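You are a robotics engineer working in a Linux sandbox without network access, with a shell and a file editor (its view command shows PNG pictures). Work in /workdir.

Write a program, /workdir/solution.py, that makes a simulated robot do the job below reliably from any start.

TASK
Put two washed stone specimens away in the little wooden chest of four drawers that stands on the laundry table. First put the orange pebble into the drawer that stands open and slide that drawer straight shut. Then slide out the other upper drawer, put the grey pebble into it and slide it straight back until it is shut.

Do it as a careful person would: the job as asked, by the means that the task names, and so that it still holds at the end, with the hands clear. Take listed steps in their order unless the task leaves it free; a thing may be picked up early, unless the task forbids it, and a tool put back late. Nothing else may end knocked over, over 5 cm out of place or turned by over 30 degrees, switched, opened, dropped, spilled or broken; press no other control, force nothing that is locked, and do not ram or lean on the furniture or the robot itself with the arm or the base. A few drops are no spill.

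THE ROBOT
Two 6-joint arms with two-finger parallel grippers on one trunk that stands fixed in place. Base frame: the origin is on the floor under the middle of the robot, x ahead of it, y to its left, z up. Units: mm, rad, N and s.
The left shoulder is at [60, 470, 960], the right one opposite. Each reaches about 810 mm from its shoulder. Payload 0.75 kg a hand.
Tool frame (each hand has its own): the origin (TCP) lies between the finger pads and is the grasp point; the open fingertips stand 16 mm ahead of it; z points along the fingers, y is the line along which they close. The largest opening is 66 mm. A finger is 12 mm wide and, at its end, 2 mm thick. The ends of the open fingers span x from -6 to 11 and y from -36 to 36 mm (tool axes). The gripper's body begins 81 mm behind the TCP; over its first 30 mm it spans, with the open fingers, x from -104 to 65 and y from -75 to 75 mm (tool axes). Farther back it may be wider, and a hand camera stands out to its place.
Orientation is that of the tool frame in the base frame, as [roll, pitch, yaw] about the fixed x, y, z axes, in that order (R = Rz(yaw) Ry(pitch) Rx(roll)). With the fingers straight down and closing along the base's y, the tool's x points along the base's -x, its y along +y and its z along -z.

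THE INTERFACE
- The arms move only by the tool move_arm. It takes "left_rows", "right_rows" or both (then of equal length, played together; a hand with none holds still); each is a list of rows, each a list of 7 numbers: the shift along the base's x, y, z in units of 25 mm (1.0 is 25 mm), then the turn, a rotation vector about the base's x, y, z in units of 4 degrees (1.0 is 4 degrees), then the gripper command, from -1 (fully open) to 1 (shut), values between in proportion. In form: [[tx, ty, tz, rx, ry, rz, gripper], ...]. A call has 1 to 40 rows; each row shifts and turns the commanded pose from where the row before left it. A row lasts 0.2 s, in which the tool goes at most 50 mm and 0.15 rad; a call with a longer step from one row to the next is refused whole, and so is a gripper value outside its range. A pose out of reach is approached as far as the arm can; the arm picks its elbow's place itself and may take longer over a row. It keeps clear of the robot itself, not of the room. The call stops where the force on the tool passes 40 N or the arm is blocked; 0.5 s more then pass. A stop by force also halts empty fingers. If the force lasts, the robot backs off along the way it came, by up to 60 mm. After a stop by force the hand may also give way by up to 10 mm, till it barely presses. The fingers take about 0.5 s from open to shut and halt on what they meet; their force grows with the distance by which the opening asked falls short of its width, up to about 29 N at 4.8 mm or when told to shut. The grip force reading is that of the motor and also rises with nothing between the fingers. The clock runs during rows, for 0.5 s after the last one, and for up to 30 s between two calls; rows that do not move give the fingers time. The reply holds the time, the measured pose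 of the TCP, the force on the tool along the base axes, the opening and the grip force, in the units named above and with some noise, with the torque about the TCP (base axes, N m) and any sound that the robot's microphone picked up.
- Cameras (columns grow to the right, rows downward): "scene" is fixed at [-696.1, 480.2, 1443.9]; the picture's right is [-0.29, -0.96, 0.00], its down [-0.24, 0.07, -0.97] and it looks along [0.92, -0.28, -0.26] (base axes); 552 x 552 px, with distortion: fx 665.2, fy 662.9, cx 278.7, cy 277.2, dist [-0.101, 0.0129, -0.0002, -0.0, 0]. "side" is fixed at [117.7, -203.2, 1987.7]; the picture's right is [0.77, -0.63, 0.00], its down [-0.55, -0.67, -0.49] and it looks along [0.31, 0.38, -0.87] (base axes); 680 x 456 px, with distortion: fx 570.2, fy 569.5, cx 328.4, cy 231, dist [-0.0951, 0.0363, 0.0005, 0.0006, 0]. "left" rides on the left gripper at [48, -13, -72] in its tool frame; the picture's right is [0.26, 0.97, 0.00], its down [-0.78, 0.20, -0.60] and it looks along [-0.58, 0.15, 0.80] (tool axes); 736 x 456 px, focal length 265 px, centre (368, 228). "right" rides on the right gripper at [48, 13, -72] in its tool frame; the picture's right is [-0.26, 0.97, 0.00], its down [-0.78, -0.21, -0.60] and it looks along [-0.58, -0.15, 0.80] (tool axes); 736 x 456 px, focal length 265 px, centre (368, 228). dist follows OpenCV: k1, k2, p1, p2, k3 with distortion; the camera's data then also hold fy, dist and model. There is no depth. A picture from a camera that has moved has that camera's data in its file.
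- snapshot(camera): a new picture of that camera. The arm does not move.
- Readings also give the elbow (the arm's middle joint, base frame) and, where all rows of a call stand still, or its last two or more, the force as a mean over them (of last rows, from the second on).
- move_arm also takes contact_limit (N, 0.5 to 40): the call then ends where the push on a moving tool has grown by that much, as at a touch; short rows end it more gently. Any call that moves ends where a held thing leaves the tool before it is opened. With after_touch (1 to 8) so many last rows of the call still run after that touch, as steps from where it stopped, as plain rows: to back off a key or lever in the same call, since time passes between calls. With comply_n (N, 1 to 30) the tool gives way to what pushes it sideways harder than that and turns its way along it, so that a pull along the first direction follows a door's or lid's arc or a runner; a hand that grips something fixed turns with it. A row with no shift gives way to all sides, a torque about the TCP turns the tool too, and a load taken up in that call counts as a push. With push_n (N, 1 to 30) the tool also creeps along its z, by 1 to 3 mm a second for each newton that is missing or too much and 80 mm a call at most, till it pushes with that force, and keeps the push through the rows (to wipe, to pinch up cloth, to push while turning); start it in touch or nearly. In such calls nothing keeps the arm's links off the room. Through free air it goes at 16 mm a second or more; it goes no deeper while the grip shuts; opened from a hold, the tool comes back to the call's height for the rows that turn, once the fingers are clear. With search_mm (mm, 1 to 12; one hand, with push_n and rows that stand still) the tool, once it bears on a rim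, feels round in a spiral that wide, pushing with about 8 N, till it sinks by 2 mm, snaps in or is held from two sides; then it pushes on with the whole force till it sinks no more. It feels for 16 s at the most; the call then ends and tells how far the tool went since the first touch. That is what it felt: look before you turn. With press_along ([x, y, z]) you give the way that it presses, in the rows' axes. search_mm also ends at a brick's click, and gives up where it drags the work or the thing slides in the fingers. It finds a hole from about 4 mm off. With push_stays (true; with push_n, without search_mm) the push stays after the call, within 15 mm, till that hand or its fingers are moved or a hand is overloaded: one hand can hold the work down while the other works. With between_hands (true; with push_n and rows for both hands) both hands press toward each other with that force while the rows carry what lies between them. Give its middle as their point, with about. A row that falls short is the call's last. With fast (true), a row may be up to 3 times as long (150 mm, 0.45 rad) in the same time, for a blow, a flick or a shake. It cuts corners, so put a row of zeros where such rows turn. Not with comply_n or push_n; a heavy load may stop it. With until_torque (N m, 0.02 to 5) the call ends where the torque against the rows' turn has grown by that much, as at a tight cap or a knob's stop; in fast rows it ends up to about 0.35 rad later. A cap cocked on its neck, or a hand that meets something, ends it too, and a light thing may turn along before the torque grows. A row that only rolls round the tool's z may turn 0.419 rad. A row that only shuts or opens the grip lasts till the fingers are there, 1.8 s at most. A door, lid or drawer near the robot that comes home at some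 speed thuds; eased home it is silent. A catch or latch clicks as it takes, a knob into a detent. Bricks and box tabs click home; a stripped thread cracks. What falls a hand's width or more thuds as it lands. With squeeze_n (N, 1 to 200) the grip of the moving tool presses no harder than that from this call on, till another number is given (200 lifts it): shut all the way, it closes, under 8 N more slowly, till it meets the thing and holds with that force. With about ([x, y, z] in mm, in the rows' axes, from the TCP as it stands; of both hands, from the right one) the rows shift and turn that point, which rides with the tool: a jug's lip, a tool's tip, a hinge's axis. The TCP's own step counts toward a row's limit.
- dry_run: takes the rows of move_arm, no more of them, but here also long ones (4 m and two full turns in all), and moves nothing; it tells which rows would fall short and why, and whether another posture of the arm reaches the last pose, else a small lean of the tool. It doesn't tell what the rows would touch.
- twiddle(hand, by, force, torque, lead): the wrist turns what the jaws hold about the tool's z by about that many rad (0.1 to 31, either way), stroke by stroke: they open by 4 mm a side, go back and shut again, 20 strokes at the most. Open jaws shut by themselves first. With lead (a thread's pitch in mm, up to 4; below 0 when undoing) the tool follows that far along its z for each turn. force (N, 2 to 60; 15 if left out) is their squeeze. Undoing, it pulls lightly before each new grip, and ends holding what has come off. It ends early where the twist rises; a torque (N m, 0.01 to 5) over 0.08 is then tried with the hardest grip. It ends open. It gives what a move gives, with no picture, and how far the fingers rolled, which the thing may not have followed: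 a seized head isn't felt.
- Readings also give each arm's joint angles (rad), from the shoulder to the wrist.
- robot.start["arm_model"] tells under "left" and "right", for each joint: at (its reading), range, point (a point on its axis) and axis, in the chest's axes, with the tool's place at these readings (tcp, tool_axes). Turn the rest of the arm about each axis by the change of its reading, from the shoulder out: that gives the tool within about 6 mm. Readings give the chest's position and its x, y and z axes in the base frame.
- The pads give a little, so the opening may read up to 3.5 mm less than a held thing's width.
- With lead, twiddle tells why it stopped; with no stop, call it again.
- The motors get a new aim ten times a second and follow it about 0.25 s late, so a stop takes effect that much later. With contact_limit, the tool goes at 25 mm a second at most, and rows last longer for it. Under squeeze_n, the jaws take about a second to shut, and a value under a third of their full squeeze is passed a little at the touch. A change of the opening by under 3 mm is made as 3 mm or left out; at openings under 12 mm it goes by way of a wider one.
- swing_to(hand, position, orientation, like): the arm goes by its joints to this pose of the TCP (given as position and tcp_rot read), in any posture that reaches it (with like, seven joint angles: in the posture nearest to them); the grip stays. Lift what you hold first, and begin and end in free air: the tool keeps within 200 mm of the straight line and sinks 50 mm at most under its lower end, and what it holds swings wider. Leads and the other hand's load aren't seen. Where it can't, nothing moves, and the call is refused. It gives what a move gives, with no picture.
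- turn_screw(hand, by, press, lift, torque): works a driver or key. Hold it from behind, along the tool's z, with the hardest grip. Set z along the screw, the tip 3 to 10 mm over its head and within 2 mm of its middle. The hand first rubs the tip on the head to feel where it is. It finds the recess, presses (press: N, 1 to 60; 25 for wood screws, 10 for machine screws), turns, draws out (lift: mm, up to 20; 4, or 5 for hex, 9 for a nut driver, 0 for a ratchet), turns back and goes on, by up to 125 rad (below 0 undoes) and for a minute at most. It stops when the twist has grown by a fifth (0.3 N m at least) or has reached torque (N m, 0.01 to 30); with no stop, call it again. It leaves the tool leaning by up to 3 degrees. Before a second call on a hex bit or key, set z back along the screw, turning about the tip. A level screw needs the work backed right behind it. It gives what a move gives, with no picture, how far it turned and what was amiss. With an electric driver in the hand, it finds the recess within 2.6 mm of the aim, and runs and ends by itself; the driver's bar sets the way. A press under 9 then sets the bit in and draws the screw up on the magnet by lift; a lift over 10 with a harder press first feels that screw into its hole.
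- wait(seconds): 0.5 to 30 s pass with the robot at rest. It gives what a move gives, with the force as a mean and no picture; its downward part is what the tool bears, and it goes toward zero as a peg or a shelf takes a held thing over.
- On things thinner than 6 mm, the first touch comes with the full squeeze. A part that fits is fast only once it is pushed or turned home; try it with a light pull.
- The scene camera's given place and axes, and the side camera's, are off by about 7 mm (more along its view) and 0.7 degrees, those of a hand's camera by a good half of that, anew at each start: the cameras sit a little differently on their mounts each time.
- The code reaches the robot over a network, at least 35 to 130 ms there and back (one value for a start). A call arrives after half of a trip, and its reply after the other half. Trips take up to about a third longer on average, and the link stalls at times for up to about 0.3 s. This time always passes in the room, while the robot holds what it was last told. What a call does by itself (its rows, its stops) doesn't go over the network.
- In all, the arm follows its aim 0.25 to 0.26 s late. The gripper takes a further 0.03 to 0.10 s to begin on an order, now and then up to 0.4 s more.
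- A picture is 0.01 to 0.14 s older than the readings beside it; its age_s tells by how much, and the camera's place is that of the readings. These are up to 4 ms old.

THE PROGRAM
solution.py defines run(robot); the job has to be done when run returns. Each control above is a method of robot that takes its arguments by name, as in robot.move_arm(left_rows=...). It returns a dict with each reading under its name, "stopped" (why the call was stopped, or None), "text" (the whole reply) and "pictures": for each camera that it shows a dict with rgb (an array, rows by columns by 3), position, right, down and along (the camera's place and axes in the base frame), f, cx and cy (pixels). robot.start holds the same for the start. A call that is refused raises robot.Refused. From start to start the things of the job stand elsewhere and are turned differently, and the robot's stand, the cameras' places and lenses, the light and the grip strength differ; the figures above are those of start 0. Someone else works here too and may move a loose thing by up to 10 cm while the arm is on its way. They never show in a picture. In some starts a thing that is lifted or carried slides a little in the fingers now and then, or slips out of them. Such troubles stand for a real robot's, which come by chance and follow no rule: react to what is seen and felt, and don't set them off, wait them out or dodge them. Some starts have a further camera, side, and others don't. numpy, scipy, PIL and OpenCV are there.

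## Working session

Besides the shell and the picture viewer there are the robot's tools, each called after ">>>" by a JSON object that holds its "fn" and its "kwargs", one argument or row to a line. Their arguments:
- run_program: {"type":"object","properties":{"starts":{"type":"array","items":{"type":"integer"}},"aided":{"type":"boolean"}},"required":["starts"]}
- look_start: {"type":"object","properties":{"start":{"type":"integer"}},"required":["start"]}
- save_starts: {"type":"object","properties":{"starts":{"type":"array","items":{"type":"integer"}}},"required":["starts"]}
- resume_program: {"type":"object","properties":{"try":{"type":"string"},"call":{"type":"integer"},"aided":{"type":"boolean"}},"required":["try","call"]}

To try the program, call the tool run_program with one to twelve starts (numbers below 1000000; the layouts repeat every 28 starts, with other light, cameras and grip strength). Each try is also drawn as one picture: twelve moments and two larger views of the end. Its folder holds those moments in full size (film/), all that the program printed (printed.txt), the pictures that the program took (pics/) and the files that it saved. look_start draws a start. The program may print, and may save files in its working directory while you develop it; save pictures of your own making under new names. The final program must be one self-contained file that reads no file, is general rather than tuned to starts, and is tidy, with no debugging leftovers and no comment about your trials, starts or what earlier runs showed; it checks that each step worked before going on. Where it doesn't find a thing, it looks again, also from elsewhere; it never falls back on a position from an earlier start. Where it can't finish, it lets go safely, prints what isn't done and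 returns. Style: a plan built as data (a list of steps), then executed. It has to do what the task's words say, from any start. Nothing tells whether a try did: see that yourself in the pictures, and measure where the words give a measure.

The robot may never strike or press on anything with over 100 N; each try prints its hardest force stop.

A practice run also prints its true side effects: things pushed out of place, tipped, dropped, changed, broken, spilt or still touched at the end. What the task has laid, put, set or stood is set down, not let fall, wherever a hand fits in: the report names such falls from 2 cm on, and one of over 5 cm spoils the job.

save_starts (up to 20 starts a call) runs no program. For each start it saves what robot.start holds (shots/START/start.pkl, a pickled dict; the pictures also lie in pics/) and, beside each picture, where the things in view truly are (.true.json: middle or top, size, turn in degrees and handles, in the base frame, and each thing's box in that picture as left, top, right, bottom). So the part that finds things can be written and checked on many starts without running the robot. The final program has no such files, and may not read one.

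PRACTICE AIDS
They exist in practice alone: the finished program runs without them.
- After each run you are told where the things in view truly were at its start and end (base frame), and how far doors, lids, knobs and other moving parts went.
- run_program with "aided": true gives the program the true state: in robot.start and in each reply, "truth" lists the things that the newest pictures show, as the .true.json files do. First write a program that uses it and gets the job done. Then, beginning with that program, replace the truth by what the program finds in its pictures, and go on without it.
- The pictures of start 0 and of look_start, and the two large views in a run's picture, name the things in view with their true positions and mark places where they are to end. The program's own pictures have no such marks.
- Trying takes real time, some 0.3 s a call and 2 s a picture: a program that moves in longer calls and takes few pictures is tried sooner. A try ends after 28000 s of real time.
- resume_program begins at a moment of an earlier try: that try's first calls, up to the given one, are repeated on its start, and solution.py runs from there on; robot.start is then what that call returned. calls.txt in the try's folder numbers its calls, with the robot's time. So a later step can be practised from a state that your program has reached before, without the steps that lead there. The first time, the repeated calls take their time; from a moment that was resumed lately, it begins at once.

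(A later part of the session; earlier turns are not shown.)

```bash
cd /workdir && cat src/10_geometry.py src/20_model.py src/30_pictures.py
```

```text
"""Put the orange and the grey pebble away in the upper drawers of the little chest.

Lengths are in mm and angles in rad. The chest's frame has its origin on the table under the
middle of the front, x into the chest, y to the left and z up.
"""
from contextlib import contextmanager, suppress
from dataclasses import dataclass
from itertools import product
from typing import NamedTuple

import cv2
import numpy as np
from scipy.spatial import cKDTree
from scipy.spatial.transform import Rotation

# ------------------------------------------------------------------------------------ geometry

X_AXIS, Y_AXIS, UP = np.eye(3)


class Trouble(Exception):
    """A step cannot be done."""


def unit(vector):
    return np.asarray(vector, float) / np.linalg.norm(vector)


def rotation(vector):
    return cv2.Rodrigues(np.asarray(vector, float))[0]


def rotation_vector(matrix):
    return Rotation.from_matrix(matrix).as_rotvec()


def corners(xs, ys, zs):
    return np.array(list(product(xs, ys, zs)), float)


class Pose(NamedTuple):
    p: np.ndarray
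    R: np.ndarray

    def __matmul__(self, other):
        return Pose(self.p + self.R @ other.p, self.R @ other.R)

    def inverse(self):
        return Pose(-self.R.T @ self.p, self.R.T)

    def outer(self, points):
        """Points of this frame, in the frame around it."""
        return np.asarray(points, float) @ self.R.T + self.p

    def inner(self, points):
        """Points of the frame around, in this frame."""
        return (np.asarray(points, float) - self.p) @ self.R

    def shifted(self, shift):
        return Pose(self.p + shift, self.R)

    def nudged(self, change):
        return Pose(self.p + change[:3], rotation(change[3:6]) @ self.R)

    def change_to(self, other):
        return np.r_[other.p - self.p, rotation_vector(other.R @ self.R.T)]


def line(start, end, step, turn_step=0.1):
    """Evenly spaced poses after start, up to end."""
    change = start.change_to(end)
    count = int(max(np.linalg.norm(change[:3]) / step, np.linalg.norm(change[3:]) / turn_step)) + 1
    return [start.nudged(change * (i + 1) / count) for i in range(count)]


def aim(tilt, heading, closing=None):
    """Tool axes with the fingers tilted from straight down toward a heading.

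    The fingers close as nearly as they can along the level direction at the angle closing,
    which by default lies across the heading.
    """
    closing = heading + np.pi / 2 if closing is None else closing
    z = np.array([np.sin(tilt) * np.cos(heading), np.sin(tilt) * np.sin(heading), -np.cos(tilt)])
    y = np.array([np.cos(closing), np.sin(closing), 0.0])
    y = unit(y - z * (y @ z))
    return np.c_[np.cross(y, z), y, z]


# ------------------------------------------------------------------------------- the robot's build

SIDES = {"left": -1, "right": 1}
UPPER_ARM, FOREARM, HAND = np.array([60.0, 0.0, 300.0]), 300.0, 199.7
JOINT_LOW = np.array([-2.9, -1.7, 0.65, -2.9, 0.2, -2.9])
JOINT_HIGH = np.array([2.9, 1.15, 2.95, 2.9, 2.12, 2.9])
FULL_OPENING = 66.0
FINGERTIP = 16.0


def shoulder(hand):
    return np.array([60.0, -470.0 * SIDES[hand], 960.0])


def forward(hand, q):
    """The tool's pose at the joint angles q, and each joint's axis and a point on it."""
    side = SIDES[hand]
    links = ((side * UP, np.zeros(3)), (Y_AXIS, UPPER_ARM), (Y_AXIS, FOREARM * UP),
             (side * UP, np.zeros(3)), (Y_AXIS, np.zeros(3)), (side * UP, HAND * UP))
    p, R, axes, points = shoulder(hand), np.eye(3), [], []
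    for angle, (axis, link) in zip(q, links):
        axes.append(R @ axis)
        points.append(p)
        R = R @ rotation(axis * angle)
        p = p + R @ link
    return Pose(p, R), np.array(axes), np.array(points)


def inverse(hand, tool):
    """The joint angles that give the tool this pose; the elbow is straight if it is too far."""
    side = SIDES[hand]
    wrist = tool.p - HAND * tool.R[:, 2] - shoulder(hand)
    upper, crook = np.linalg.norm(UPPER_ARM), np.arctan2(UPPER_ARM[0], UPPER_ARM[2])
    waist = np.arctan2(wrist[1], wrist[0])
    bend = np.arccos(np.clip((wrist @ wrist - upper ** 2 - FOREARM ** 2) / (2 * upper * FOREARM), -1, 1))
    lift = (np.arctan2(np.hypot(wrist[0], wrist[1]), wrist[2]) - crook
            - np.arctan2(FOREARM * np.sin(bend), upper + FOREARM * np.cos(bend)))
    M = (rotation(UP * waist) @ rotation(Y_AXIS * (lift + bend + crook))).T @ tool.R
    return np.array([side * waist, lift, bend + crook, side * np.arctan2(M[1, 2], M[0, 2]),
                     np.arccos(np.clip(M[2, 2], -1, 1)), side * np.arctan2(M[2, 1], -M[2, 0])])


def finger_wedge(side, opening, length):
    """Corners of the last part of a finger, in the tool's frame."""
    return np.array([[x, side * (opening / 2 + y), FINGERTIP - s] for s in (0, length)
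                     for x in (-1.55 - 0.361 * s, 8.13 + 0.202 * s)
                     for y in (0.099 * s, 2.05 + 0.435 * s)])


def finger_root(side, opening):
    """Corners of the thick part of a finger, in the tool's frame."""
    outline = ((18, -33), (25, -38), (28, -45), (26, -52), (19, -57), (19, -66), (-24, -62),
               (-26, -48), (-22, -38))
    return np.array([[x, side * (opening / 2 + y), z] for x, z in outline for y in (5.5, 28)])


# ------------------------------------------------------------------------------- the chest's build

TABLE_HEIGHT = 900.0
CHEST_DEPTH, CHEST_HALF_WIDTH, CHEST_HEIGHT = 85.5, 110.0, 149.6
DRAWER_Y = (53.8, -53.8)
DRAWER_HALF_WIDTH, DRAWER_FACE, DRAWER_BOTTOM, DRAWER_RIM = 47.9, -1.9, 76.2, 139.6
DRAWER_ROUNDING, DRAWER_BOTTOM_ROUNDING = 10.8, 6.1
DRAWER_TRAVEL, DRAWER_LENGTH, DRAWER_FLOOR, DRAWER_WALL, TOP_BOARD = 55.0, 71.0, 80.0, 4.5, 6.0
KNOB_RADIUS, KNOB_END, KNOB_HEIGHT, LOWER_KNOB_HEIGHT = 5.5, -17.4, 111.0, 42.6


class Part(NamedTuple):
    points: np.ndarray
    is_knob: bool
    drawer: int


def knob_middle(drawer, opening):
    return np.array([(DRAWER_FACE + KNOB_END) / 2 - opening, DRAWER_Y[drawer], KNOB_HEIGHT])


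def drawer_shell(drawer, opening):
    """Corners of the part of an upper drawer that stands out of the chest."""
    quarter = np.linspace(0, np.pi / 2, 4)
    levels = [(DRAWER_RIM, 0)] + [(DRAWER_BOTTOM + DRAWER_BOTTOM_ROUNDING * (1 - np.sin(a)),
                                   DRAWER_BOTTOM_ROUNDING * (1 - np.cos(a))) for a in quarter]
    points = []
    for (z, inset), side in product(levels, (1, -1)):
        radius = DRAWER_ROUNDING - inset
        points += [[DRAWER_FACE + DRAWER_ROUNDING - radius * np.cos(a) - opening,
                    side * (DRAWER_HALF_WIDTH - DRAWER_ROUNDING + radius * np.sin(a)), z]
                   for a in quarter]
        points.append([12, side * (DRAWER_HALF_WIDTH - inset), z])
    return np.array(points) + DRAWER_Y[drawer] * Y_AXIS


def chest_parts(openings):
    """The chest as convex parts, the body first; drawer is -1 for those that never slide."""
    parts = [Part(corners((0, CHEST_DEPTH), (-CHEST_HALF_WIDTH, CHEST_HALF_WIDTH), (0, CHEST_HEIGHT)),
                  False, -1)]
    circle = np.linspace(0, 2 * np.pi, 14, endpoint=False)
    knob = np.array([[x, KNOB_RADIUS * np.cos(a), KNOB_RADIUS * np.sin(a)]
                     for x in (DRAWER_FACE, KNOB_END) for a in circle])
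    for drawer, (y, opening) in enumerate(zip(DRAWER_Y, openings)):
        if opening > 12:
            parts.append(Part(drawer_shell(drawer, opening), False, drawer))
        parts.append(Part(knob + [-opening, y, KNOB_HEIGHT], True, drawer))
        parts.append(Part(knob + [0, y, LOWER_KNOB_HEIGHT], True, -1))
    return parts


# ------------------------------------------------------------------------------------ pictures


def ramp(values, low, high):
    return np.clip((values - low) / (high - low), 0, 1).astype(np.float32)


def sample(image, pixels):
    pixels = np.asarray(pixels, np.float32)
    return cv2.remap(image, pixels[..., 0], pixels[..., 1], cv2.INTER_LINEAR,
                     borderMode=cv2.BORDER_REPLICATE)


def fill_hull(image, pixels, value=1):
    cv2.fillConvexPoly(image, cv2.convexHull(np.clip(pixels, -9000, 9000).astype(np.int32)), value)


class View:
    """A picture without distortion, with its colours as log ratios against the pale surfaces."""

    def __init__(self, picture):
        rgb = picture["rgb"]
        self.focal = np.array([picture["f"], picture.get("fy", picture["f"])])
        self.centre = np.array([picture["cx"], picture["cy"]]) - 0.5
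        if "dist" in picture:
            matrix = np.r_[np.c_[np.diag(self.focal), self.centre], [UP]]
            rgb = cv2.undistort(rgb, matrix, np.array(picture["dist"], float))
        axes = np.c_[picture["right"], picture["down"], picture["along"]]
        self.camera = Pose(np.array(picture["position"], float), Rotation.from_matrix(axes).as_matrix())
        self.size = np.array(rgb.shape[1::-1])
        self.clear = np.ones(rgb.shape[:2], np.float32)
        self.hand = self.q = None

        red, self.green, self.blue = cv2.split(cv2.GaussianBlur(rgb.astype(np.float32), (0, 0), 0.7))
        r, g, b = np.log(red + 4), np.log(self.green + 4), np.log(self.blue + 4)
        light = (r + g + b) / 3
        pale = (light >= np.percentile(light, 65)) & (np.abs(r - b) <= max(0.5, np.percentile(np.abs(r - b), 20)))
        if not pale.any():
            pale = light >= np.median(light)
        self.redness, self.yellowness, self.light = (
            value - np.median(value[pale]) for value in (r - g, g - b, light))
        self.wood = (ramp(self.yellowness, 0.2, 0.4) * ramp(self.redness, -0.02, 0.06)
                     * ramp(self.light, -2.6, -2.3))

    def pixels(self, local):
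        """Where points of the camera's own frame lie in the picture."""
        return local[..., :2] / np.maximum(local[..., 2:], 5) * self.focal + self.centre

    def rays(self, pixels):
        """Directions through pixels, in the camera's own frame."""
        flat = (np.asarray(pixels, float) - self.centre) / self.focal
        return np.concatenate([flat, np.ones_like(flat[..., :1])], axis=-1)

    def shows(self, local, margin=4):
        """Whether points of the camera's own frame are in the picture and not hidden by the hand."""
        pixels = self.pixels(local)
        within = (local[..., 2] > 10) & ((pixels > margin) & (pixels < self.size - margin)).all(-1)
        column, row = np.moveaxis(np.where(within[..., None], pixels, 0).round().astype(int), -1, 0)
        return within & (self.clear[row, column] > 0.5)

    def hide(self, local, grow=4):
        """Mark the part of the picture that a convex body of the camera's own frame covers."""
        cover = np.zeros(self.clear.shape, np.uint8)
        fill_hull(cover, self.pixels(local))
        self.clear[cv2.dilate(cover, np.ones((2 * grow + 1, 2 * grow + 1), np.uint8)) > 0] = 0


class Across:
    """Samples of a picture on short lines across an expected edge, half a pixel apart."""

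    SPARE = 8

    def __init__(self, pixels, normals, reach):
        steps = np.arange(-2 * reach - self.SPARE, 2 * reach + self.SPARE + 1) / 2
        self.offsets, self.reach = steps[self.SPARE:-self.SPARE], reach
        lines = pixels[:, None] + normals[:, None] * steps[:, None]
        along = 1.2 * np.c_[-normals[:, 1], normals[:, 0]][:, None]
        self.lines = (lines - along, lines, lines + along)

    def read(self, image):
        """A function that gives the image's values so many pixels farther out."""
        values = sum(sample(image, points) for points in self.lines) / 3
        return lambda shift: values[:, self.SPARE + int(2 * shift):][:, :len(self.offsets)]

    def best(self, score, slope):
        """For each line, the offset of the steepest slope near the best score, and that score."""
        rows = np.arange(len(score))
        peak = (score * (1 - 0.4 * np.abs(self.offsets) / self.reach)).argmax(1)
        near = np.clip(peak[:, None] + np.arange(-3, 4), 0, len(self.offsets) - 1)
        weight = slope[rows[:, None], near]
        weight = np.maximum(weight - 0.6 * weight.max(1, keepdims=True), 0) + 1e-9
        return (self.offsets[near] * weight).sum(1) / weight.sum(1), score[rows, peak]


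def rim(view, local, spacing):
    """Points along the outline of a convex body of the camera's frame.

    Gives the points, their outward normals in the picture, and the outline's corners there.
    """
    pixels = view.pixels(local)
    order = cv2.convexHull(pixels.astype(np.float32), returnPoints=False)[:, 0]
    sides = np.roll(pixels[order], -1, 0) - pixels[order]
    lengths = np.linalg.norm(sides, axis=1) + 1e-9
    ends = np.r_[0, np.cumsum(lengths)]
    places = np.arange(0.5, ends[-1], max(spacing, ends[-1] / 400))
    side = np.searchsorted(ends, places) - 1
    part = ((places - ends[side]) / lengths[side])[:, None]
    first, second = local[order[side]], local[np.roll(order, -1)[side]]
    near, far = np.maximum(first[:, 2:], 5) * part, np.maximum(second[:, 2:], 5) * (1 - part)
    normals = np.c_[sides[side, 1], -sides[side, 0]] / lengths[side, None]
    return first + (second - first) * near / (near + far), normals, pixels[order]


def covered(outline, pixels, margin=0):
    sides = np.roll(outline, -1, 0) - outline
    normals = np.c_[sides[:, 1], -sides[:, 0]] / (np.linalg.norm(sides, axis=1)[:, None] + 1e-9)
    return (pixels @ normals.T - (outline * normals).sum(1) < margin).all(1)


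def edge_errors(view, camera, points, normals, found):
    """How far found edges lie outside the points' pictures, and how the camera's pose moves those."""
    local = camera.inner(points)
    slopes = normals * view.focal
    slopes = np.c_[slopes, -(slopes * local[:, :2]).sum(1) / local[:, 2]] / local[:, 2:] @ camera.R.T
    return found - (view.pixels(local) * normals).sum(1), np.c_[-slopes, np.cross(slopes, points - camera.p)]


def edge_weights(errors, reach):
    return 1 / (1 + (errors / max(0.7, reach / 5)) ** 2) ** 2 / max(1.5, reach / 2) ** 2


def fit_mount(view, opening, nominal):
    """The hand camera's pose on the tool, from the outline of the dark fingers in its picture."""
    mount, stiffness = nominal, 1 / np.array([3, 3, 3, 0.005, 0.005, 0.005]) ** 2
    for reach in (30, 20, 12, 8, 5, 3, 3):
        local, normals = (np.concatenate(both) for both in zip(
            *(rim(view, mount.inner(finger_wedge(side, opening, 41)), 6)[:2] for side in (1, -1))))
        keep = view.shows(local) & (mount.outer(local)[:, 2] > FINGERTIP - 40)
        points, normals, pixels = mount.outer(local[keep]), normals[keep], view.pixels(local[keep])
        across = Across(pixels, normals, reach)
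        green = across.read(view.green)
        slope = green(1) - green(-1)
        offset, score = across.best(slope / (green(-3) + 15), slope)
        for _ in range(3):
            errors, jacobian = edge_errors(view, mount, points, normals, (pixels * normals).sum(1) + offset)
            weighted = jacobian.T * (score > 0.5) * edge_weights(errors, reach) * 2
            mount = mount.nudged(np.linalg.solve(weighted @ jacobian + np.diag(stiffness),
                                                 weighted @ errors - stiffness * nominal.change_to(mount)))
    return mount, np.mean((score > 0.5) & (np.abs(errors) < 1))


class Edges(NamedTuple):
    """The chest's outline as a camera should see it, and where the picture has an edge near it."""
    points: np.ndarray
    normals: np.ndarray
    drawer: np.ndarray
    offset: np.ndarray
    found: np.ndarray
    sure: np.ndarray
    faint: np.ndarray


def chest_edges(view, camera, openings, reach):
    """Seek the outline of the wood, and of the knobs if reach is short; camera is in the chest's frame."""
    parts = chest_parts(openings)
    rims = [rim(view, camera.inner(part.points), 2.5 if part.is_knob else 5) for part in parts]
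    pieces = []
    for part, (local, normals, own) in zip(parts, rims):
        pixels, keep = view.pixels(local), view.shows(local)
        on_wood = np.zeros(len(local), bool)
        for other, (_, _, outline) in zip(parts, rims):
            if outline is own or (part.is_knob and other.is_knob):
                continue
            if not part.is_knob:
                keep &= ~covered(outline, pixels, 2)
                continue
            on_wood |= covered(outline, pixels)
            if other.drawer not in (-1, part.drawer):
                keep &= ~covered(outline, pixels, 3)
        if reach > 8 or camera.p[0] > part.points[:, 0].max() - 5:
            keep &= ~on_wood
        pieces.append((local[keep], normals[keep], on_wood[keep], np.full(keep.sum(), part.drawer)))
    local, normals, on_wood, drawer = (np.concatenate(column) for column in zip(*pieces))
    if len(local) < 10:
        return None
    pixels = view.pixels(local)
    across = Across(pixels, normals, reach)
    wood, blue, red, yellow, clear = (across.read(image) for image in (
        view.wood, view.blue, view.redness, view.yellowness, view.clear))
    warmer = np.maximum(yellow(-3.5) + red(-3.5), yellow(-2) + red(-2)) - yellow(2.5) - red(2.5)
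    brown = np.maximum(np.maximum(wood(-3.5), wood(-2)) * (1 - wood(2.5)),
                       ramp(warmer, 0.2, 0.4) * (1 - ramp(yellow(2.5), 0.3, 0.5)))
    border = (blue(1) - blue(-1)) / (blue(3) + 20) * brown
    knob = 2.5 * (red(-1) - red(1)) * (red(-2.5) - red(2.5) > 0.05) * wood(2.5)
    offset, score = across.best(np.where(on_wood[:, None], knob, border) * (clear(0) > 0.9),
                                np.where(on_wood[:, None], red(-1) - red(1), blue(1) - blue(-1)))
    found = (pixels * normals).sum(1) + offset
    return Edges(camera.outer(local), normals, drawer, offset, found, score > 0.13, on_wood)


def turn_onto_wood(view, camera, openings, reach):
    """The small turn of the camera that best lays the chest's shape on the wood in the picture."""
    coarse = 4
    width, height = view.size // coarse
    shape = np.zeros((height, width), np.float32)
    for part in chest_parts(openings):
        if not part.is_knob:
            fill_hull(shape, view.pixels(camera.inner(part.points)) / coarse)
    if shape.sum() < 5:
        return np.zeros(3)
    margin = int(reach * view.focal[0] / coarse) + 1
    wood = cv2.resize((view.wood - 0.45) * view.clear, (width, height), interpolation=cv2.INTER_AREA)
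    match = cv2.matchTemplate(np.pad(wood, margin), 2 * shape - cv2.dilate(shape, np.ones((9, 9), np.uint8)),
                              cv2.TM_CCORR)
    shift = (np.array(cv2.minMaxLoc(match)[3]) - margin) * coarse
    middle = np.argwhere(shape > 0).mean(0)[::-1] * coarse
    return camera.R @ np.cross(unit(view.rays(middle + shift)), unit(view.rays(middle)))
```

```bash
cd /workdir && cat src/40_estimate.py src/50_finding.py src/60_room.py
```

```text
# -------------------------------------------------------- where the chest and the hands truly are

CHEST, OPENINGS, WOBBLE = slice(0, 4), slice(4, 6), slice(24, 30)
ARM_ERRORS = {"left": slice(6, 15), "right": slice(15, 24)}
ARM_SPREAD = np.r_[np.radians([1.5, 0.8, 0.8, 3.5, 1.5, 2.5]), 4, 4, 4]


class Estimate:
    """A Kalman filter fed with the chest's outline in the pictures.

    Its state is the chest's place and yaw, how far each upper drawer is open, each arm's joint
    offsets and base shift, and the error of the one picture at hand.
    """

    def __init__(self):
        self.state = np.zeros(30)
        self.state[2] = TABLE_HEIGHT
        self.covariance = np.diag(np.r_[1, 1, 4, 0.01, 0.1, 0.1, ARM_SPREAD, ARM_SPREAD, np.ones(6)] ** 2)
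        self.mounts = {}

    @property
    def chest(self):
        return Pose(self.state[:3].copy(), rotation(UP * self.state[3]))

    @property
    def yaw(self):
        return self.state[3]

    @property
    def table(self):
        return self.state[2]

    @property
    def openings(self):
        return self.state[OPENINGS].copy()

    def copy(self):
        twin = Estimate()
        twin.take(self)
        return twin

    def take(self, other):
        self.state, self.covariance, self.mounts = other.state.copy(), other.covariance.copy(), other.mounts

    def reset(self, indices, values, spreads):
        self.state[indices] = values
        self.covariance[indices, :] = self.covariance[:, indices] = 0
        self.covariance[indices, indices] = np.square(spreads)

    def put_chest(self, x, y, yaw):
        self.reset([0, 1, 3], [x, y, yaw], [20, 20, 0.12])

    def put_drawer(self, drawer, opening, spread=1.5):
        self.reset([OPENINGS.start + drawer], [opening], [spread])

    def loosen_chest(self, spread):
        self.covariance[[0, 1, 3], [0, 1, 3]] += np.array([spread, spread, spread / 150]) ** 2

    def supposing(self, place, openings):
        """A copy that has the chest roughly at a place (x, y, yaw), and its drawers open by so much."""
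        rival = self.copy()
        rival.put_chest(*place)
        for drawer, opening in enumerate(openings):
            rival.put_drawer(drawer, opening, 4 if opening else 0.5)
        return rival

    def slid(self, drawer, opening, knob):
        """A copy in which a drawer is open by so much, and the chest has followed its knob for the rest."""
        rival = self.copy()
        rival.state[:2] += (knob - self.chest.outer(knob_middle(drawer, opening)))[:2]
        rival.put_drawer(drawer, opening, 4)
        rival.loosen_chest(4)
        return rival

    def tool(self, hand, q):
        """The true pose of a tool when its joints read q."""
        errors = self.state[ARM_ERRORS[hand]]
        return forward(hand, q + errors[:6])[0].shifted(errors[6:])

    def joints(self, hand, tool):
        """What the joints read when the tool truly has this pose."""
        errors = self.state[ARM_ERRORS[hand]]
        return inverse(hand, tool.shifted(-errors[6:])) - errors[:6]

    def camera(self, view):
        return self.tool(view.hand, view.q) @ self.mounts[view.hand] if view.hand else view.camera

    def camera_at_chest(self, view):
        """The camera's pose in the chest's frame, and how it changes with the state."""
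        chest, camera, slopes = self.chest, self.camera(view), np.zeros((6, len(self.state)))
        if view.hand:
            block = ARM_ERRORS[view.hand]
            errors = self.state[block]
            _, axes, points = forward(view.hand, view.q + errors[:6])
            slopes[:, block] = np.c_[np.c_[np.cross(axes, camera.p - errors[6:] - points), axes].T, np.eye(6, 3)]
        slopes[:, CHEST] = -np.c_[np.eye(6, 3), np.r_[np.cross(UP, camera.p - chest.p), UP]]
        slopes[:, WOBBLE] = np.eye(6)
        return chest.inverse() @ camera.nudged(self.state[WOBBLE]), np.kron(np.eye(2), chest.R.T) @ slopes

    def absorb(self, views, rivals=None):
        """Take in pictures if the chest can be matched in all of them; tells whether it could.

        With rival estimates to start from, the one that matches best is taken on.
        """
        best, lead = None, 0
        for rival in rivals or [self]:
            trial, total = rival.copy(), 0
            for view in views:
                total += trial.match(view)
                if total < 0:
                    break
            if total > lead:
                best, lead = trial, total
        if best:
            self.take(best)
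        return best is not None

    def match(self, view):
        """Update by a picture; gives by how many outline points it agrees, endlessly few if it does not."""
        trials = [self.copy(), self.copy()]
        counts = [trial.fit(view, search) for trial, search in zip(trials, (False, True))]
        best = int(np.argmax([agree - differ for agree, differ in counts]))
        agree, differ = counts[best]
        self.take(trials[best])
        return agree - differ if agree >= max(60, 1.5 * differ) else -np.inf

    def fit(self, view, search):
        """Update by a picture; gives how many outline points then agree with it, and how many do not."""
        wobble = (0.7, 0.003) if view.hand else (8, 0.012)
        self.reset(np.r_[WOBBLE], 0, np.repeat(wobble, 3))
        self.loosen_chest(0.5)
        before, stiffness = self.state.copy(), np.linalg.inv(self.covariance)
        if search:
            camera, slopes = self.camera_at_chest(view)
            spread = np.diag(slopes @ self.covariance @ slopes.T)
            doubt = np.sqrt(spread[:3].max() / (camera.p @ camera.p) + spread[3:].max())
            turn = turn_onto_wood(view, camera, self.openings, min(0.04 + 4 * doubt, 0.45))
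            self.state[WOBBLE.start + 3:] = self.chest.R @ turn
        for reach in (24, 24, 16, 10, 6, 4, 3, 3)[0 if search else 2:]:
            openings = self.openings
            edges = chest_edges(view, self.camera_at_chest(view)[0], openings, reach)
            if edges is None:
                return 0, 0
            slides = edges.drawer[:, None] == [0, 1]
            for _ in range(3):
                camera, slopes = self.camera_at_chest(view)
                points = edges.points - np.outer(slides @ (self.openings - openings), X_AXIS)
                errors, by_camera = edge_errors(view, camera, points, edges.normals, edges.found)
                jacobian = by_camera @ slopes
                jacobian[:, OPENINGS] = by_camera[:, :1] * slides
                weighted = jacobian.T * edges.sure * edge_weights(errors, reach)
                information = weighted @ jacobian + stiffness
                self.state += np.linalg.solve(information, weighted @ errors - stiffness @ (self.state - before))
        self.covariance = np.linalg.inv(information)
        agree = edges.sure & (np.abs(errors) < 1.5)
        return agree.sum(), np.where(edges.faint, 0.3, 1)[~agree].sum()


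# ------------------------------------------------------------------------------- finding the things

WORK_LOW, WORK_HIGH = np.array([150.0, -380.0]), np.array([740.0, 580.0])
CHEST_YAWS = (0.0, -0.35, 0.35)


def chest_guesses(views, estimate, count=3):
    """Places (x, y) on the table where the chest's shape best covers wood in the pictures."""
    places = corners(*(np.arange(low, high, 14) for low, high in zip(WORK_LOW + [150, 0], WORK_HIGH)),
                     [estimate.table])
    box = chest_parts((0, 0))[0].points
    filling = corners((10, 75), np.linspace(-100, 100, 6), np.linspace(12, 138, 4))
    scores = np.zeros((len(CHEST_YAWS), len(places)))
    for view, (index, yaw) in product(views, enumerate(CHEST_YAWS)):
        camera, turn, wood = estimate.camera(view), rotation(UP * yaw), view.wood * view.clear
        local = camera.inner(places[:, None] + filling @ turn.T)
        outline = view.pixels(camera.inner(places[:, None] + box @ turn.T))
        low, high = outline.min(1), outline.max(1)
        area = 0.8 * (high - low).prod(1) + 1
        shared = area * (sample(wood, view.pixels(local)) * view.shows(local)).mean(1)
        (left, top), (right, bottom) = (np.clip(edge, 0, view.size).astype(int).T
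                                        for edge in (low - (high - low) / 5, high + (high - low) / 5))
        sums = cv2.integral(wood)
        around = sums[bottom, right] - sums[top, right] - sums[bottom, left] + sums[top, left]
        scores[index] += (0.5 if view.hand else 1) * shared / (area + np.maximum(around - shared, 0))
    guesses, scores = [], scores.max(0)
    while len(guesses) < count and scores.max() > 0.15:
        best = places[scores.argmax()]
        guesses.append(best[:2])
        scores[np.linalg.norm(places - best, axis=1) < 120] = 0
    return guesses


def orange_tint(view):
    hue = 1 - ramp(view.yellowness - view.redness, 0.15, 0.3)
    return ((view.redness + view.yellowness) / 0.6 * hue * ramp(view.yellowness, 0, 0.1)
            * ramp(view.light, -2.2, -1.8))


def grey_tint(view):
    blueness = -view.redness - view.yellowness - 0.06 * view.light
    usable = (view.light > -1.6) & (np.abs(blueness) < 0.3) & (view.clear > 0)
    small = np.where(usable, 128 + 400 * blueness, 128).astype(np.uint8)[::4, ::4]
    ground = cv2.resize(cv2.medianBlur(small, 41).astype(np.float32), tuple(view.size))
    excess = np.clip(blueness - (ground - 128) / 400, -0.05, 1)
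    return cv2.GaussianBlur(excess, (0, 0), 1.0) / 0.12 * (view.light > -1.8)


@dataclass(frozen=True)
class Pebble:
    name: str
    tint: object
    width: float
    height: float


ORANGE = Pebble("orange pebble", orange_tint, 34.5, 20.0)
GREY = Pebble("grey pebble", grey_tint, 32.5, 28.0)


class Stone(NamedTuple):
    """A pebble as an ellipsoid: its centre, and its squared half axes as a matrix."""
    centre: np.ndarray
    shape: np.ndarray

    def width(self, direction):
        return 2 * np.sqrt(direction @ self.shape @ direction)

    def points(self):
        directions = box_skin(-np.ones(3), np.ones(3), 0.7)
        directions /= np.linalg.norm(directions, axis=1, keepdims=True)
        return self.centre + directions @ np.linalg.cholesky(self.shape).T

    def inside(self, pose):
        return Stone(pose.inner(self.centre), pose.R.T @ self.shape @ pose.R)


class Sighting(NamedTuple):
    stone: Stone
    score: float
    whole: bool


def patches(mask, least=20):
    """Convex outlines of the patches of a mask."""
    mask = cv2.morphologyEx(mask.astype(np.uint8), cv2.MORPH_OPEN, np.ones((3, 3), np.uint8))
    outlines = cv2.findContours(mask, cv2.RETR_LIST, cv2.CHAIN_APPROX_SIMPLE)[0]
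    return [cv2.convexHull(outline)[:, 0] for outline in outlines
            if -cv2.contourArea(outline, oriented=True) >= least]


def ellipsoid(view, camera, outline, level, height):
    """Centre and squared half axes (a matrix) of a lying, rounded thing with its middle at a level."""
    rays = view.rays(outline) @ camera.R.T
    ray = unit(rays.mean(0))
    if ray[2] > -0.15:
        return None
    across = unit(np.cross(UP, ray) + 1e-9 * X_AXIS)
    basis = np.array([across, np.cross(ray, across)])
    distance = (level - camera.p[2]) / ray[2]
    moments = cv2.moments((rays @ basis.T / (rays @ ray)[:, None] * distance).astype(np.float32))
    if distance < 30 or moments["m00"] < 1:
        return None
    ray = ray * distance + np.array([moments["m10"], moments["m01"]]) @ basis / moments["m00"]
    seen = 4 * np.array([[moments["mu20"], moments["mu11"]], [moments["mu11"], moments["mu02"]]]) / moments["m00"]
    unfold = np.linalg.inv(basis[:, :2])
    shape = np.diag([0, 0, height ** 2 / 4])
    squares, axes = np.linalg.eigh(unfold @ (seen - basis @ shape @ basis.T) @ unfold.T)
    shape[:2, :2] = axes * np.clip(squares, 12 ** 2, 22 ** 2) @ axes.T
    return camera.p + ray * (level - camera.p[2]) / ray[2], shape, seen, basis


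def sightings(view, camera, pebble, floor):
    """What looks like this pebble lying on a floor at that height, the likeliest first."""
    tint, found = pebble.tint(view), []
    for outline in patches((tint > 0.45) & (view.clear > 0)):
        thing = ellipsoid(view, camera, outline, floor + pebble.height / 2, pebble.height)
        if thing is None or (thing[0][:2] < WORK_LOW).any() or (thing[0][:2] > WORK_HIGH).any():
            continue
        centre, shape, seen, basis = thing
        expected = basis @ np.diag([pebble.width, pebble.width, pebble.height]) ** 2 @ basis.T / 4
        ratios = np.sqrt(np.abs(np.linalg.eigvals(np.linalg.solve(expected, seen))))
        if ratios.min() < 0.35 or ratios.max() > 1.5:
            continue
        body, halo, near = (np.zeros(tint.shape, np.uint8) for _ in range(3))
        for image, scale in ((body, 1), (near, 1.2), (halo, 1.7)):
            fill_hull(image, outline.mean(0) + (outline - outline.mean(0)) * scale)
        body, near, halo = body > 0, near > 0, (halo > near) & (view.clear > 0)
        if not halo.any():
            continue
        strength = np.median(tint[body])
        score = (np.exp(-2 * np.sum(np.log(ratios) ** 2) - np.log(max(strength, 0.01)) ** 2)
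                 * np.mean(np.abs(tint[halo]) < 0.45) * np.mean(tint[body] > 0.45)
                 * ramp(np.percentile(view.light[halo], 75), -1.6, -1.0))
        whole = view.clear[near].min() > 0 and outline.min() > 2 and (outline < view.size - 3).all()
        found.append(Sighting(Stone(centre, shape), float(score), bool(whole)))
    return sorted(found, key=lambda sighting: -sighting.score)


def clutter(view, camera, place, radius):
    """How uneven the table looks round a place; endlessly so if the picture does not show it."""
    across = np.linspace(-radius, radius, 21)
    local = camera.inner(place + corners(across, across, [0])).reshape(21, 21, 3)
    if view.shows(local).mean() < 0.95:
        return np.inf
    pixels = view.pixels(local)
    return sum(weight * np.abs(cv2.Laplacian(sample(image, pixels), -1)).mean()
               for weight, image in ((1, view.light), (2, view.redness), (2, view.yellowness)))


# ------------------------------------------------------------------------------------ clearances


def solid_distance(*excess):
    """Signed distance to a prism, from the signed distances to its outlines at right angles."""
    excess = np.array(np.broadcast_arrays(*excess))
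    return np.sqrt((np.maximum(excess, 0) ** 2).sum(0)) + np.minimum(excess.max(0), 0)


def between(value, low, high):
    return np.maximum(low - value, value - high)


def chest_distance(points, openings):
    """Signed distance from points of the chest's frame to the chest."""
    x, y, z = np.moveaxis(points, -1, 0)
    body = solid_distance(between(x, 0, CHEST_DEPTH), np.abs(y) - CHEST_HALF_WIDTH, z - CHEST_HEIGHT)
    others = []
    for drawer, opening in enumerate(openings):
        aside, front = np.abs(y - DRAWER_Y[drawer]), DRAWER_FACE - opening
        plan = solid_distance(front + DRAWER_ROUNDING - x,
                              aside - DRAWER_HALF_WIDTH + DRAWER_ROUNDING) - DRAWER_ROUNDING
        hollow = np.maximum(plan + DRAWER_WALL, x - front - DRAWER_LENGTH)
        body = np.maximum(body, -np.maximum(hollow, between(z, DRAWER_FLOOR, CHEST_HEIGHT - TOP_BOARD)))
        others += [solid_distance(np.maximum(plan, -plan - DRAWER_WALL), between(z, DRAWER_BOTTOM, DRAWER_RIM), x - 10),
                   solid_distance(plan, between(z, DRAWER_BOTTOM, DRAWER_FLOOR), x - 10),
                   solid_distance(between(x, KNOB_END, 0), np.hypot(aside, z - LOWER_KNOB_HEIGHT) - KNOB_RADIUS),
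                   solid_distance(between(x, KNOB_END - opening, front), np.hypot(aside, z - KNOB_HEIGHT) - KNOB_RADIUS)]
    return np.min([body] + others, axis=0)


def box_skin(low, high, spacing=18):
    points = corners(*(np.linspace(a, b, int((b - a) / spacing) + 2) for a, b in zip(low, high)))
    return points[((points == low) | (points == high)).any(1)]


def finger_points(opening):
    return np.concatenate([finger_wedge(side, opening, length)[4:] for side in (1, -1) for length in range(0, 51, 3)]
                          + [finger_root(side, opening) for side in (1, -1)])


def hand_points(hand, opening):
    """Points all over a hand, in the tool's frame: fingers, rail, camera, mount and wrist."""
    lens = 13 * SIDES[hand]
    boxes = (((-30, -75, -100), (30, 75, -72)), ((30, lens - 16, -98), (65, lens + 16, -62)),
             ((-104, -38, -135), (-20, 38, -81)), ((-35, -35, -230), (35, 35, -100)))
    return np.concatenate([finger_points(opening)] + [box_skin(low, high) for low, high in boxes])


def placed(poses, points):
    return np.array([pose.outer(points) for pose in poses])


def chest_clearance(estimate, points):
    return chest_distance(estimate.chest.inner(points), estimate.openings).min(-1)
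```

```bash
cd /workdir && cat dev/build.py dev/trace.py dev/log.py dev/empty.py dev/t17.py dev/t18.py dev/t19.py dev/pics.py dev/ed.py; ls runs
```

```text
import glob,sys
src=''.join(open(f).read() for f in sorted(glob.glob('/workdir/src/*.py'))).rstrip()+'\n'
open('/workdir/dev/prog.py','w').write(src)
if len(sys.argv)>1:
    tail=''.join('\n\n'+open(f'/workdir/dev/{n}.py').read() for n in sys.argv[1:] if n!='final')
    open('/workdir/solution.py','w').write(src+tail)
import functools as _ft
np.set_printoptions(suppress=True,precision=1,linewidth=200)
_T=open('trace.txt','w');_depth=[0];_job=[None]
def _say(*a):
    j=_job[0];r=j.robot if j else None
    print((f'[{len(r.log):3d} {r.last["clock"]:5.0f}s]' if r else '')+' '*_depth[0],*a,file=_T,flush=True)
def _state():
    E=_job[0].estimate;return f'chest {E.state[:3]} yaw {np.degrees(E.yaw):.1f} o {E.openings}'
def _brief(x):
    if isinstance(x,Arm): return x.hand
    if isinstance(x,Pebble): return x.name
    if isinstance(x,Stone): return f'stone{x.centre}{2*np.sqrt(np.abs(np.linalg.eigvalsh(x.shape)))}'
    if isinstance(x,Sighting): return _brief(x.stone)+f's{x.score:.2f}'
    if isinstance(x,Pose): return f'pose{x.p}t{np.degrees(np.arccos(-x.R[2,2])):.0f}'
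    if isinstance(x,View): return 'view'
    if isinstance(x,np.ndarray): return str(x) if x.size<4 else 'arr'
    if isinstance(x,(list,tuple)): return '('+' '.join(map(_brief,x))+')' if len(x)<4 else f'[{len(x)}..{_brief(x[-1])}]'
    if isinstance(x,float): return f'{x:.1f}'
    if isinstance(x,(Job,Estimate)): return ''
    return str(x)
def _wrap(f,pre=False,post=None):
    @_ft.wraps(f)
    def g(*a,**k):
        if a and isinstance(a[0],Job): _job[0]=a[0]
        head=f.__name__+' '+' '.join(map(_brief,a))
        if pre: _say('>',head)
        _depth[0]+=1
        try: out=f(*a,**k)
        except Exception as e: _depth[0]-=1;_say('!',head,repr(e)[:200]);raise
        _depth[0]-=1;_say('<' if pre else '-',head,'=>',_brief(out),post(*a) if post else '')
        return out
    return g
for _n in 'survey_chest stow shut slide_out pick lower_into slide find_pebble find_chest move_aside set_down make_room recover'.split():
    if hasattr(Job,_n): setattr(Job,_n,_wrap(getattr(Job,_n),True,lambda *a:_state()))
for _n in 'spot lock_chest check_chest track_drawer lies_in look_into'.split():
    if hasattr(Job,_n): setattr(Job,_n,_wrap(getattr(Job,_n),False,(lambda *a:_state()+f' lean {a[0].lean:.0f}') if _n not in('leads','spot') else None))
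for _n in 'plan_grasp'.split(): globals()[_n]=_wrap(globals()[_n])
def _lag(a,*r):
    return f'lag {a.pose.change_to(a.estimate.tool(a.hand,a.goal))*[1,1,1,57,57,57]} w {a.opening} F {a.robot.last[a.hand+"_ft_force"]} q2 {a.q[2]:.2f}'
Arm.open_to=_wrap(Arm.open_to,False,_lag)
_fo=Arm.follow
def _follow(a,path,free=True):
    _fo(a,path,free)
    if not free or np.abs(a.goal-a.q).max()>.02: _say('- follow',a.hand,'free' if free else 'touch',_lag(a))
Arm.follow=_follow
_fit=Estimate.fit;_counts=[]
def _fit2(E,v,s): r=_fit(E,v,s);_counts.append(r);return r
Estimate.fit=_fit2;_ab=Estimate.absorb
def _ab2(E,views,rivals=None):
    _counts.clear();r=_ab(E,views,rivals);_say('  absorb',r,len(views),max(_counts,key=lambda c:c[0]-c[1],default=None));return r
Estimate.absorb=_ab2
PLAN=[(n,getattr(Job,f.__name__),a) for n,f,a in PLAN]

_pd=plan_descent
def plan_descent(a,l,d):
    r=_pd(a,l,d)
    if a.load: _say('- descent',a.hand,'fall %.0f'%r[0])
    return r
_note=Job.note
def _note2(j,v): _job[0]=j;return _note(j,v)
Job.note=_note2
import pickle as _pk, time as _tm, traceback as _tb
class _Proxy:
    def __init__(s,r): s._r=r;s.start=r.start;s.Refused=r.Refused;s.log=[];s.last=r.start
    def __getattr__(s,n):
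        def f(**k):
            try: out=getattr(s._r,n)(**k)
            except s._r.Refused as e: s.log.append((n,k,('refused',str(e))));print('REFUSED',n,e);raise
            s.log.append((n,k,dict(out)))
            if n!='snapshot': s.last=out
            if out.get('stopped'): print('  STOP call',len(s.log),out['stopped'][:150])
            return out
        return f
_run=run
def run(robot):
    p=_Proxy(robot);t=_tm.time()
    try: _run(p)
    finally:
        _pk.dump((dict(robot.start),p.log),open('log.pkl','wb'));print('real %.0f s'%(_tm.time()-t))
_st=Job.stow;_seen=set()
def _stow(j,p,w):
    if w not in _seen:
        _seen.add(w);j.engage(j.scout);_say('EMPTY look');j.lies_in(j.scout,p,j.drawers[w])
    return _st(j,p,w)
PLAN=[(n,_stow if f is _st else f,a) for n,f,a in PLAN]
# collect rectified drawer views: (run, call, label, View, camera, drawer)
from replay import *
import re,glob,os
def cases(run):
    tr=open(f'../runs/{run}/trace.txt').read();E,O=views_of(run);out=[];empty=False;last=None
    for l in tr.splitlines():
        if 'EMPTY' in l: empty=True
        m=re.search(r'\[ *(\d+).*(?:lies_in|look_into) +(\w+) (?:\w+ pebble )?(\d).*chest \[ *([\d.]+) +([-\d.]+).*yaw ([-\d.]+) o \[ *([-\d.]+) +([-\d.]+)',l)
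        if m:
            c,dr=int(m[1]),int(m[3])
            if m[2]=='right':
                V=[o[3] for o in O if o[0] and o[1]=='right'][:3];E.put_drawer(1,55);E.put_drawer(0,0);E.absorb(V)
            for o in [o for o in O if c-3<=o[0]<=c and o[1]==m[2]][-2:]:
                T=E.supposing((float(m[4]),float(m[5]),np.radians(float(m[6]))),(0,0));T.reset([0,1,3],[float(m[4]),float(m[5]),np.radians(float(m[6]))],[3,3,.02]);T.put_drawer(dr,55);ok=T.absorb([o[3]])
                out.append((run,o[0],'-' if empty else 'og'[1-dr],o[2],o[3].clear>0,T.camera_at_chest(o[3])[0],dr,ok))
            empty=False
    return out
if __name__=='__main__':
  for run in sys.argv[1:]:
    run=os.path.basename(run)
    if not os.path.exists(f'../runs/{run}/cases.pkl'): pickle.dump(cases(run),open(f'../runs/{run}/cases.pkl','wb'))
from dv import *
import glob
ims=[]
for f in sorted(glob.glob('../runs/01[01]*/cases.pkl')):
  for run,c,lab,p,clear,cam,dr,ok in pickle.load(open(f,'rb')):
    v=View(p);g=corners(np.arange(-60,6,1.),DRAWER_Y[dr]+np.arange(-50,50,1.),[DRAWER_RIM]);u=v.pixels(cam.inner(g)).reshape(66,100,2).astype('f4')
    col=cv2.remap(p['rgb'],u[...,0],u[...,1],1).astype(float);col=(255*(col/255)**.6).astype('u1');cv2.putText(col,lab+run[-2:]+('' if ok else '!'),(0,9),0,.35,(255,0,0))
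    ims.append(cv2.resize(col,None,fx=1.5,fy=1.5))
save('out.png',mont(ims,8))
from dv import *
import glob
def blob(v,cam,dr,img):
    xs,ys=np.arange(-50,-2.),np.arange(-41,42.)
    local=cam.inner(corners(xs,ys+DRAWER_Y[dr],[DRAWER_RIM])).reshape(len(xs),len(ys),3)
    shown=v.shows(local).astype('f4');val=sample(img,v.pixels(local))
    def mean(size):
        w=cv2.blur(shown,(size,size),borderType=cv2.BORDER_CONSTANT)
        return np.where(w>.6,cv2.blur(val*shown,(size,size),borderType=cv2.BORDER_CONSTANT)/(w+1e-6),np.nan)
    core,ring=mean(12),np.pad(mean(5),20,constant_values=np.nan)
    around=np.array([np.roll(ring,(round(18*np.cos(a)),round(18*np.sin(a))),(0,1))[20:-20,20:-20] for a in np.arange(12)*np.pi/6])
    ok=(np.isfinite(around).sum(0)>=5)&np.isfinite(core)
    return np.max((core-np.fmax.reduce(around,0))[ok],initial=-1)
R={}
for f in sorted(glob.glob('../runs/*/cases.pkl')):
  for i,(run,c,lab,p,clear,cam,dr,ok) in enumerate(pickle.load(open(f,'rb'))):
    v=View(p);v.clear=clear.astype('f4')
    R.setdefault((lab,i%2),[]).append([blob(v,cam,dr,im) for im in (v.redness,-v.yellowness,v.redness-.3*v.yellowness,-v.yellowness-v.redness,v.light)])
np.set_printoptions(precision=2)
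for k in sorted(R):
    print(k)
    for n,r in zip(('red','-yel','red-.3yel','blue','light'),np.array(R[k]).T): print('  ',n,r)
from dv import *
# usage: pics.py cols scale run:call ...   (call = number in trace.txt)
cols,sc=int(sys.argv[1]),float(sys.argv[2]);ims=[]
for a in sys.argv[3:]:
    run,calls=a.split(':');st,L=pickle.load(open(f'/workdir/runs/{run}/log.pkl','rb'))
    for c in map(int,calls.split(',')):
        while L[c-1][0]!='snapshot': c-=1
        im=cv2.resize(list(L[c-1][2]['pictures'].values())[0]['rgb'],None,fx=sc,fy=sc,interpolation=cv2.INTER_AREA)
        cv2.putText(im,f'{run[-7:]} {c}',(4,16),0,.5,(255,255,0),1);ims.append(im)
save('/workdir/dev/out.png',mont(ims,cols))
def sub(f,a,b):
    f='/workdir/src/'+f;s=open(f).read();assert s.count(a)==1,(f,s.count(a),a);open(f,'w').write(s.replace(a,b))
003_start0
004_start0
005_start1
006_start21
006_start29
006_start8
007_start0
007_start29
007_start9
008_start0
008_start29
008_start3
009_start2
009_start29
009_start3
009_start5
010_start0
010_start1
010_start4
010_start6
011_start62
011_start69
011_start71
011_start77
012_start0
012_start13
012_start3
012_start41
012_start69
012_start9
```

```bash
cd /workdir && python3 dev/build.py trace empty log && cp -r src dev/src_013 && python3 -c "import solution" && rm -f trace.txt
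```

```text
(no output)
```

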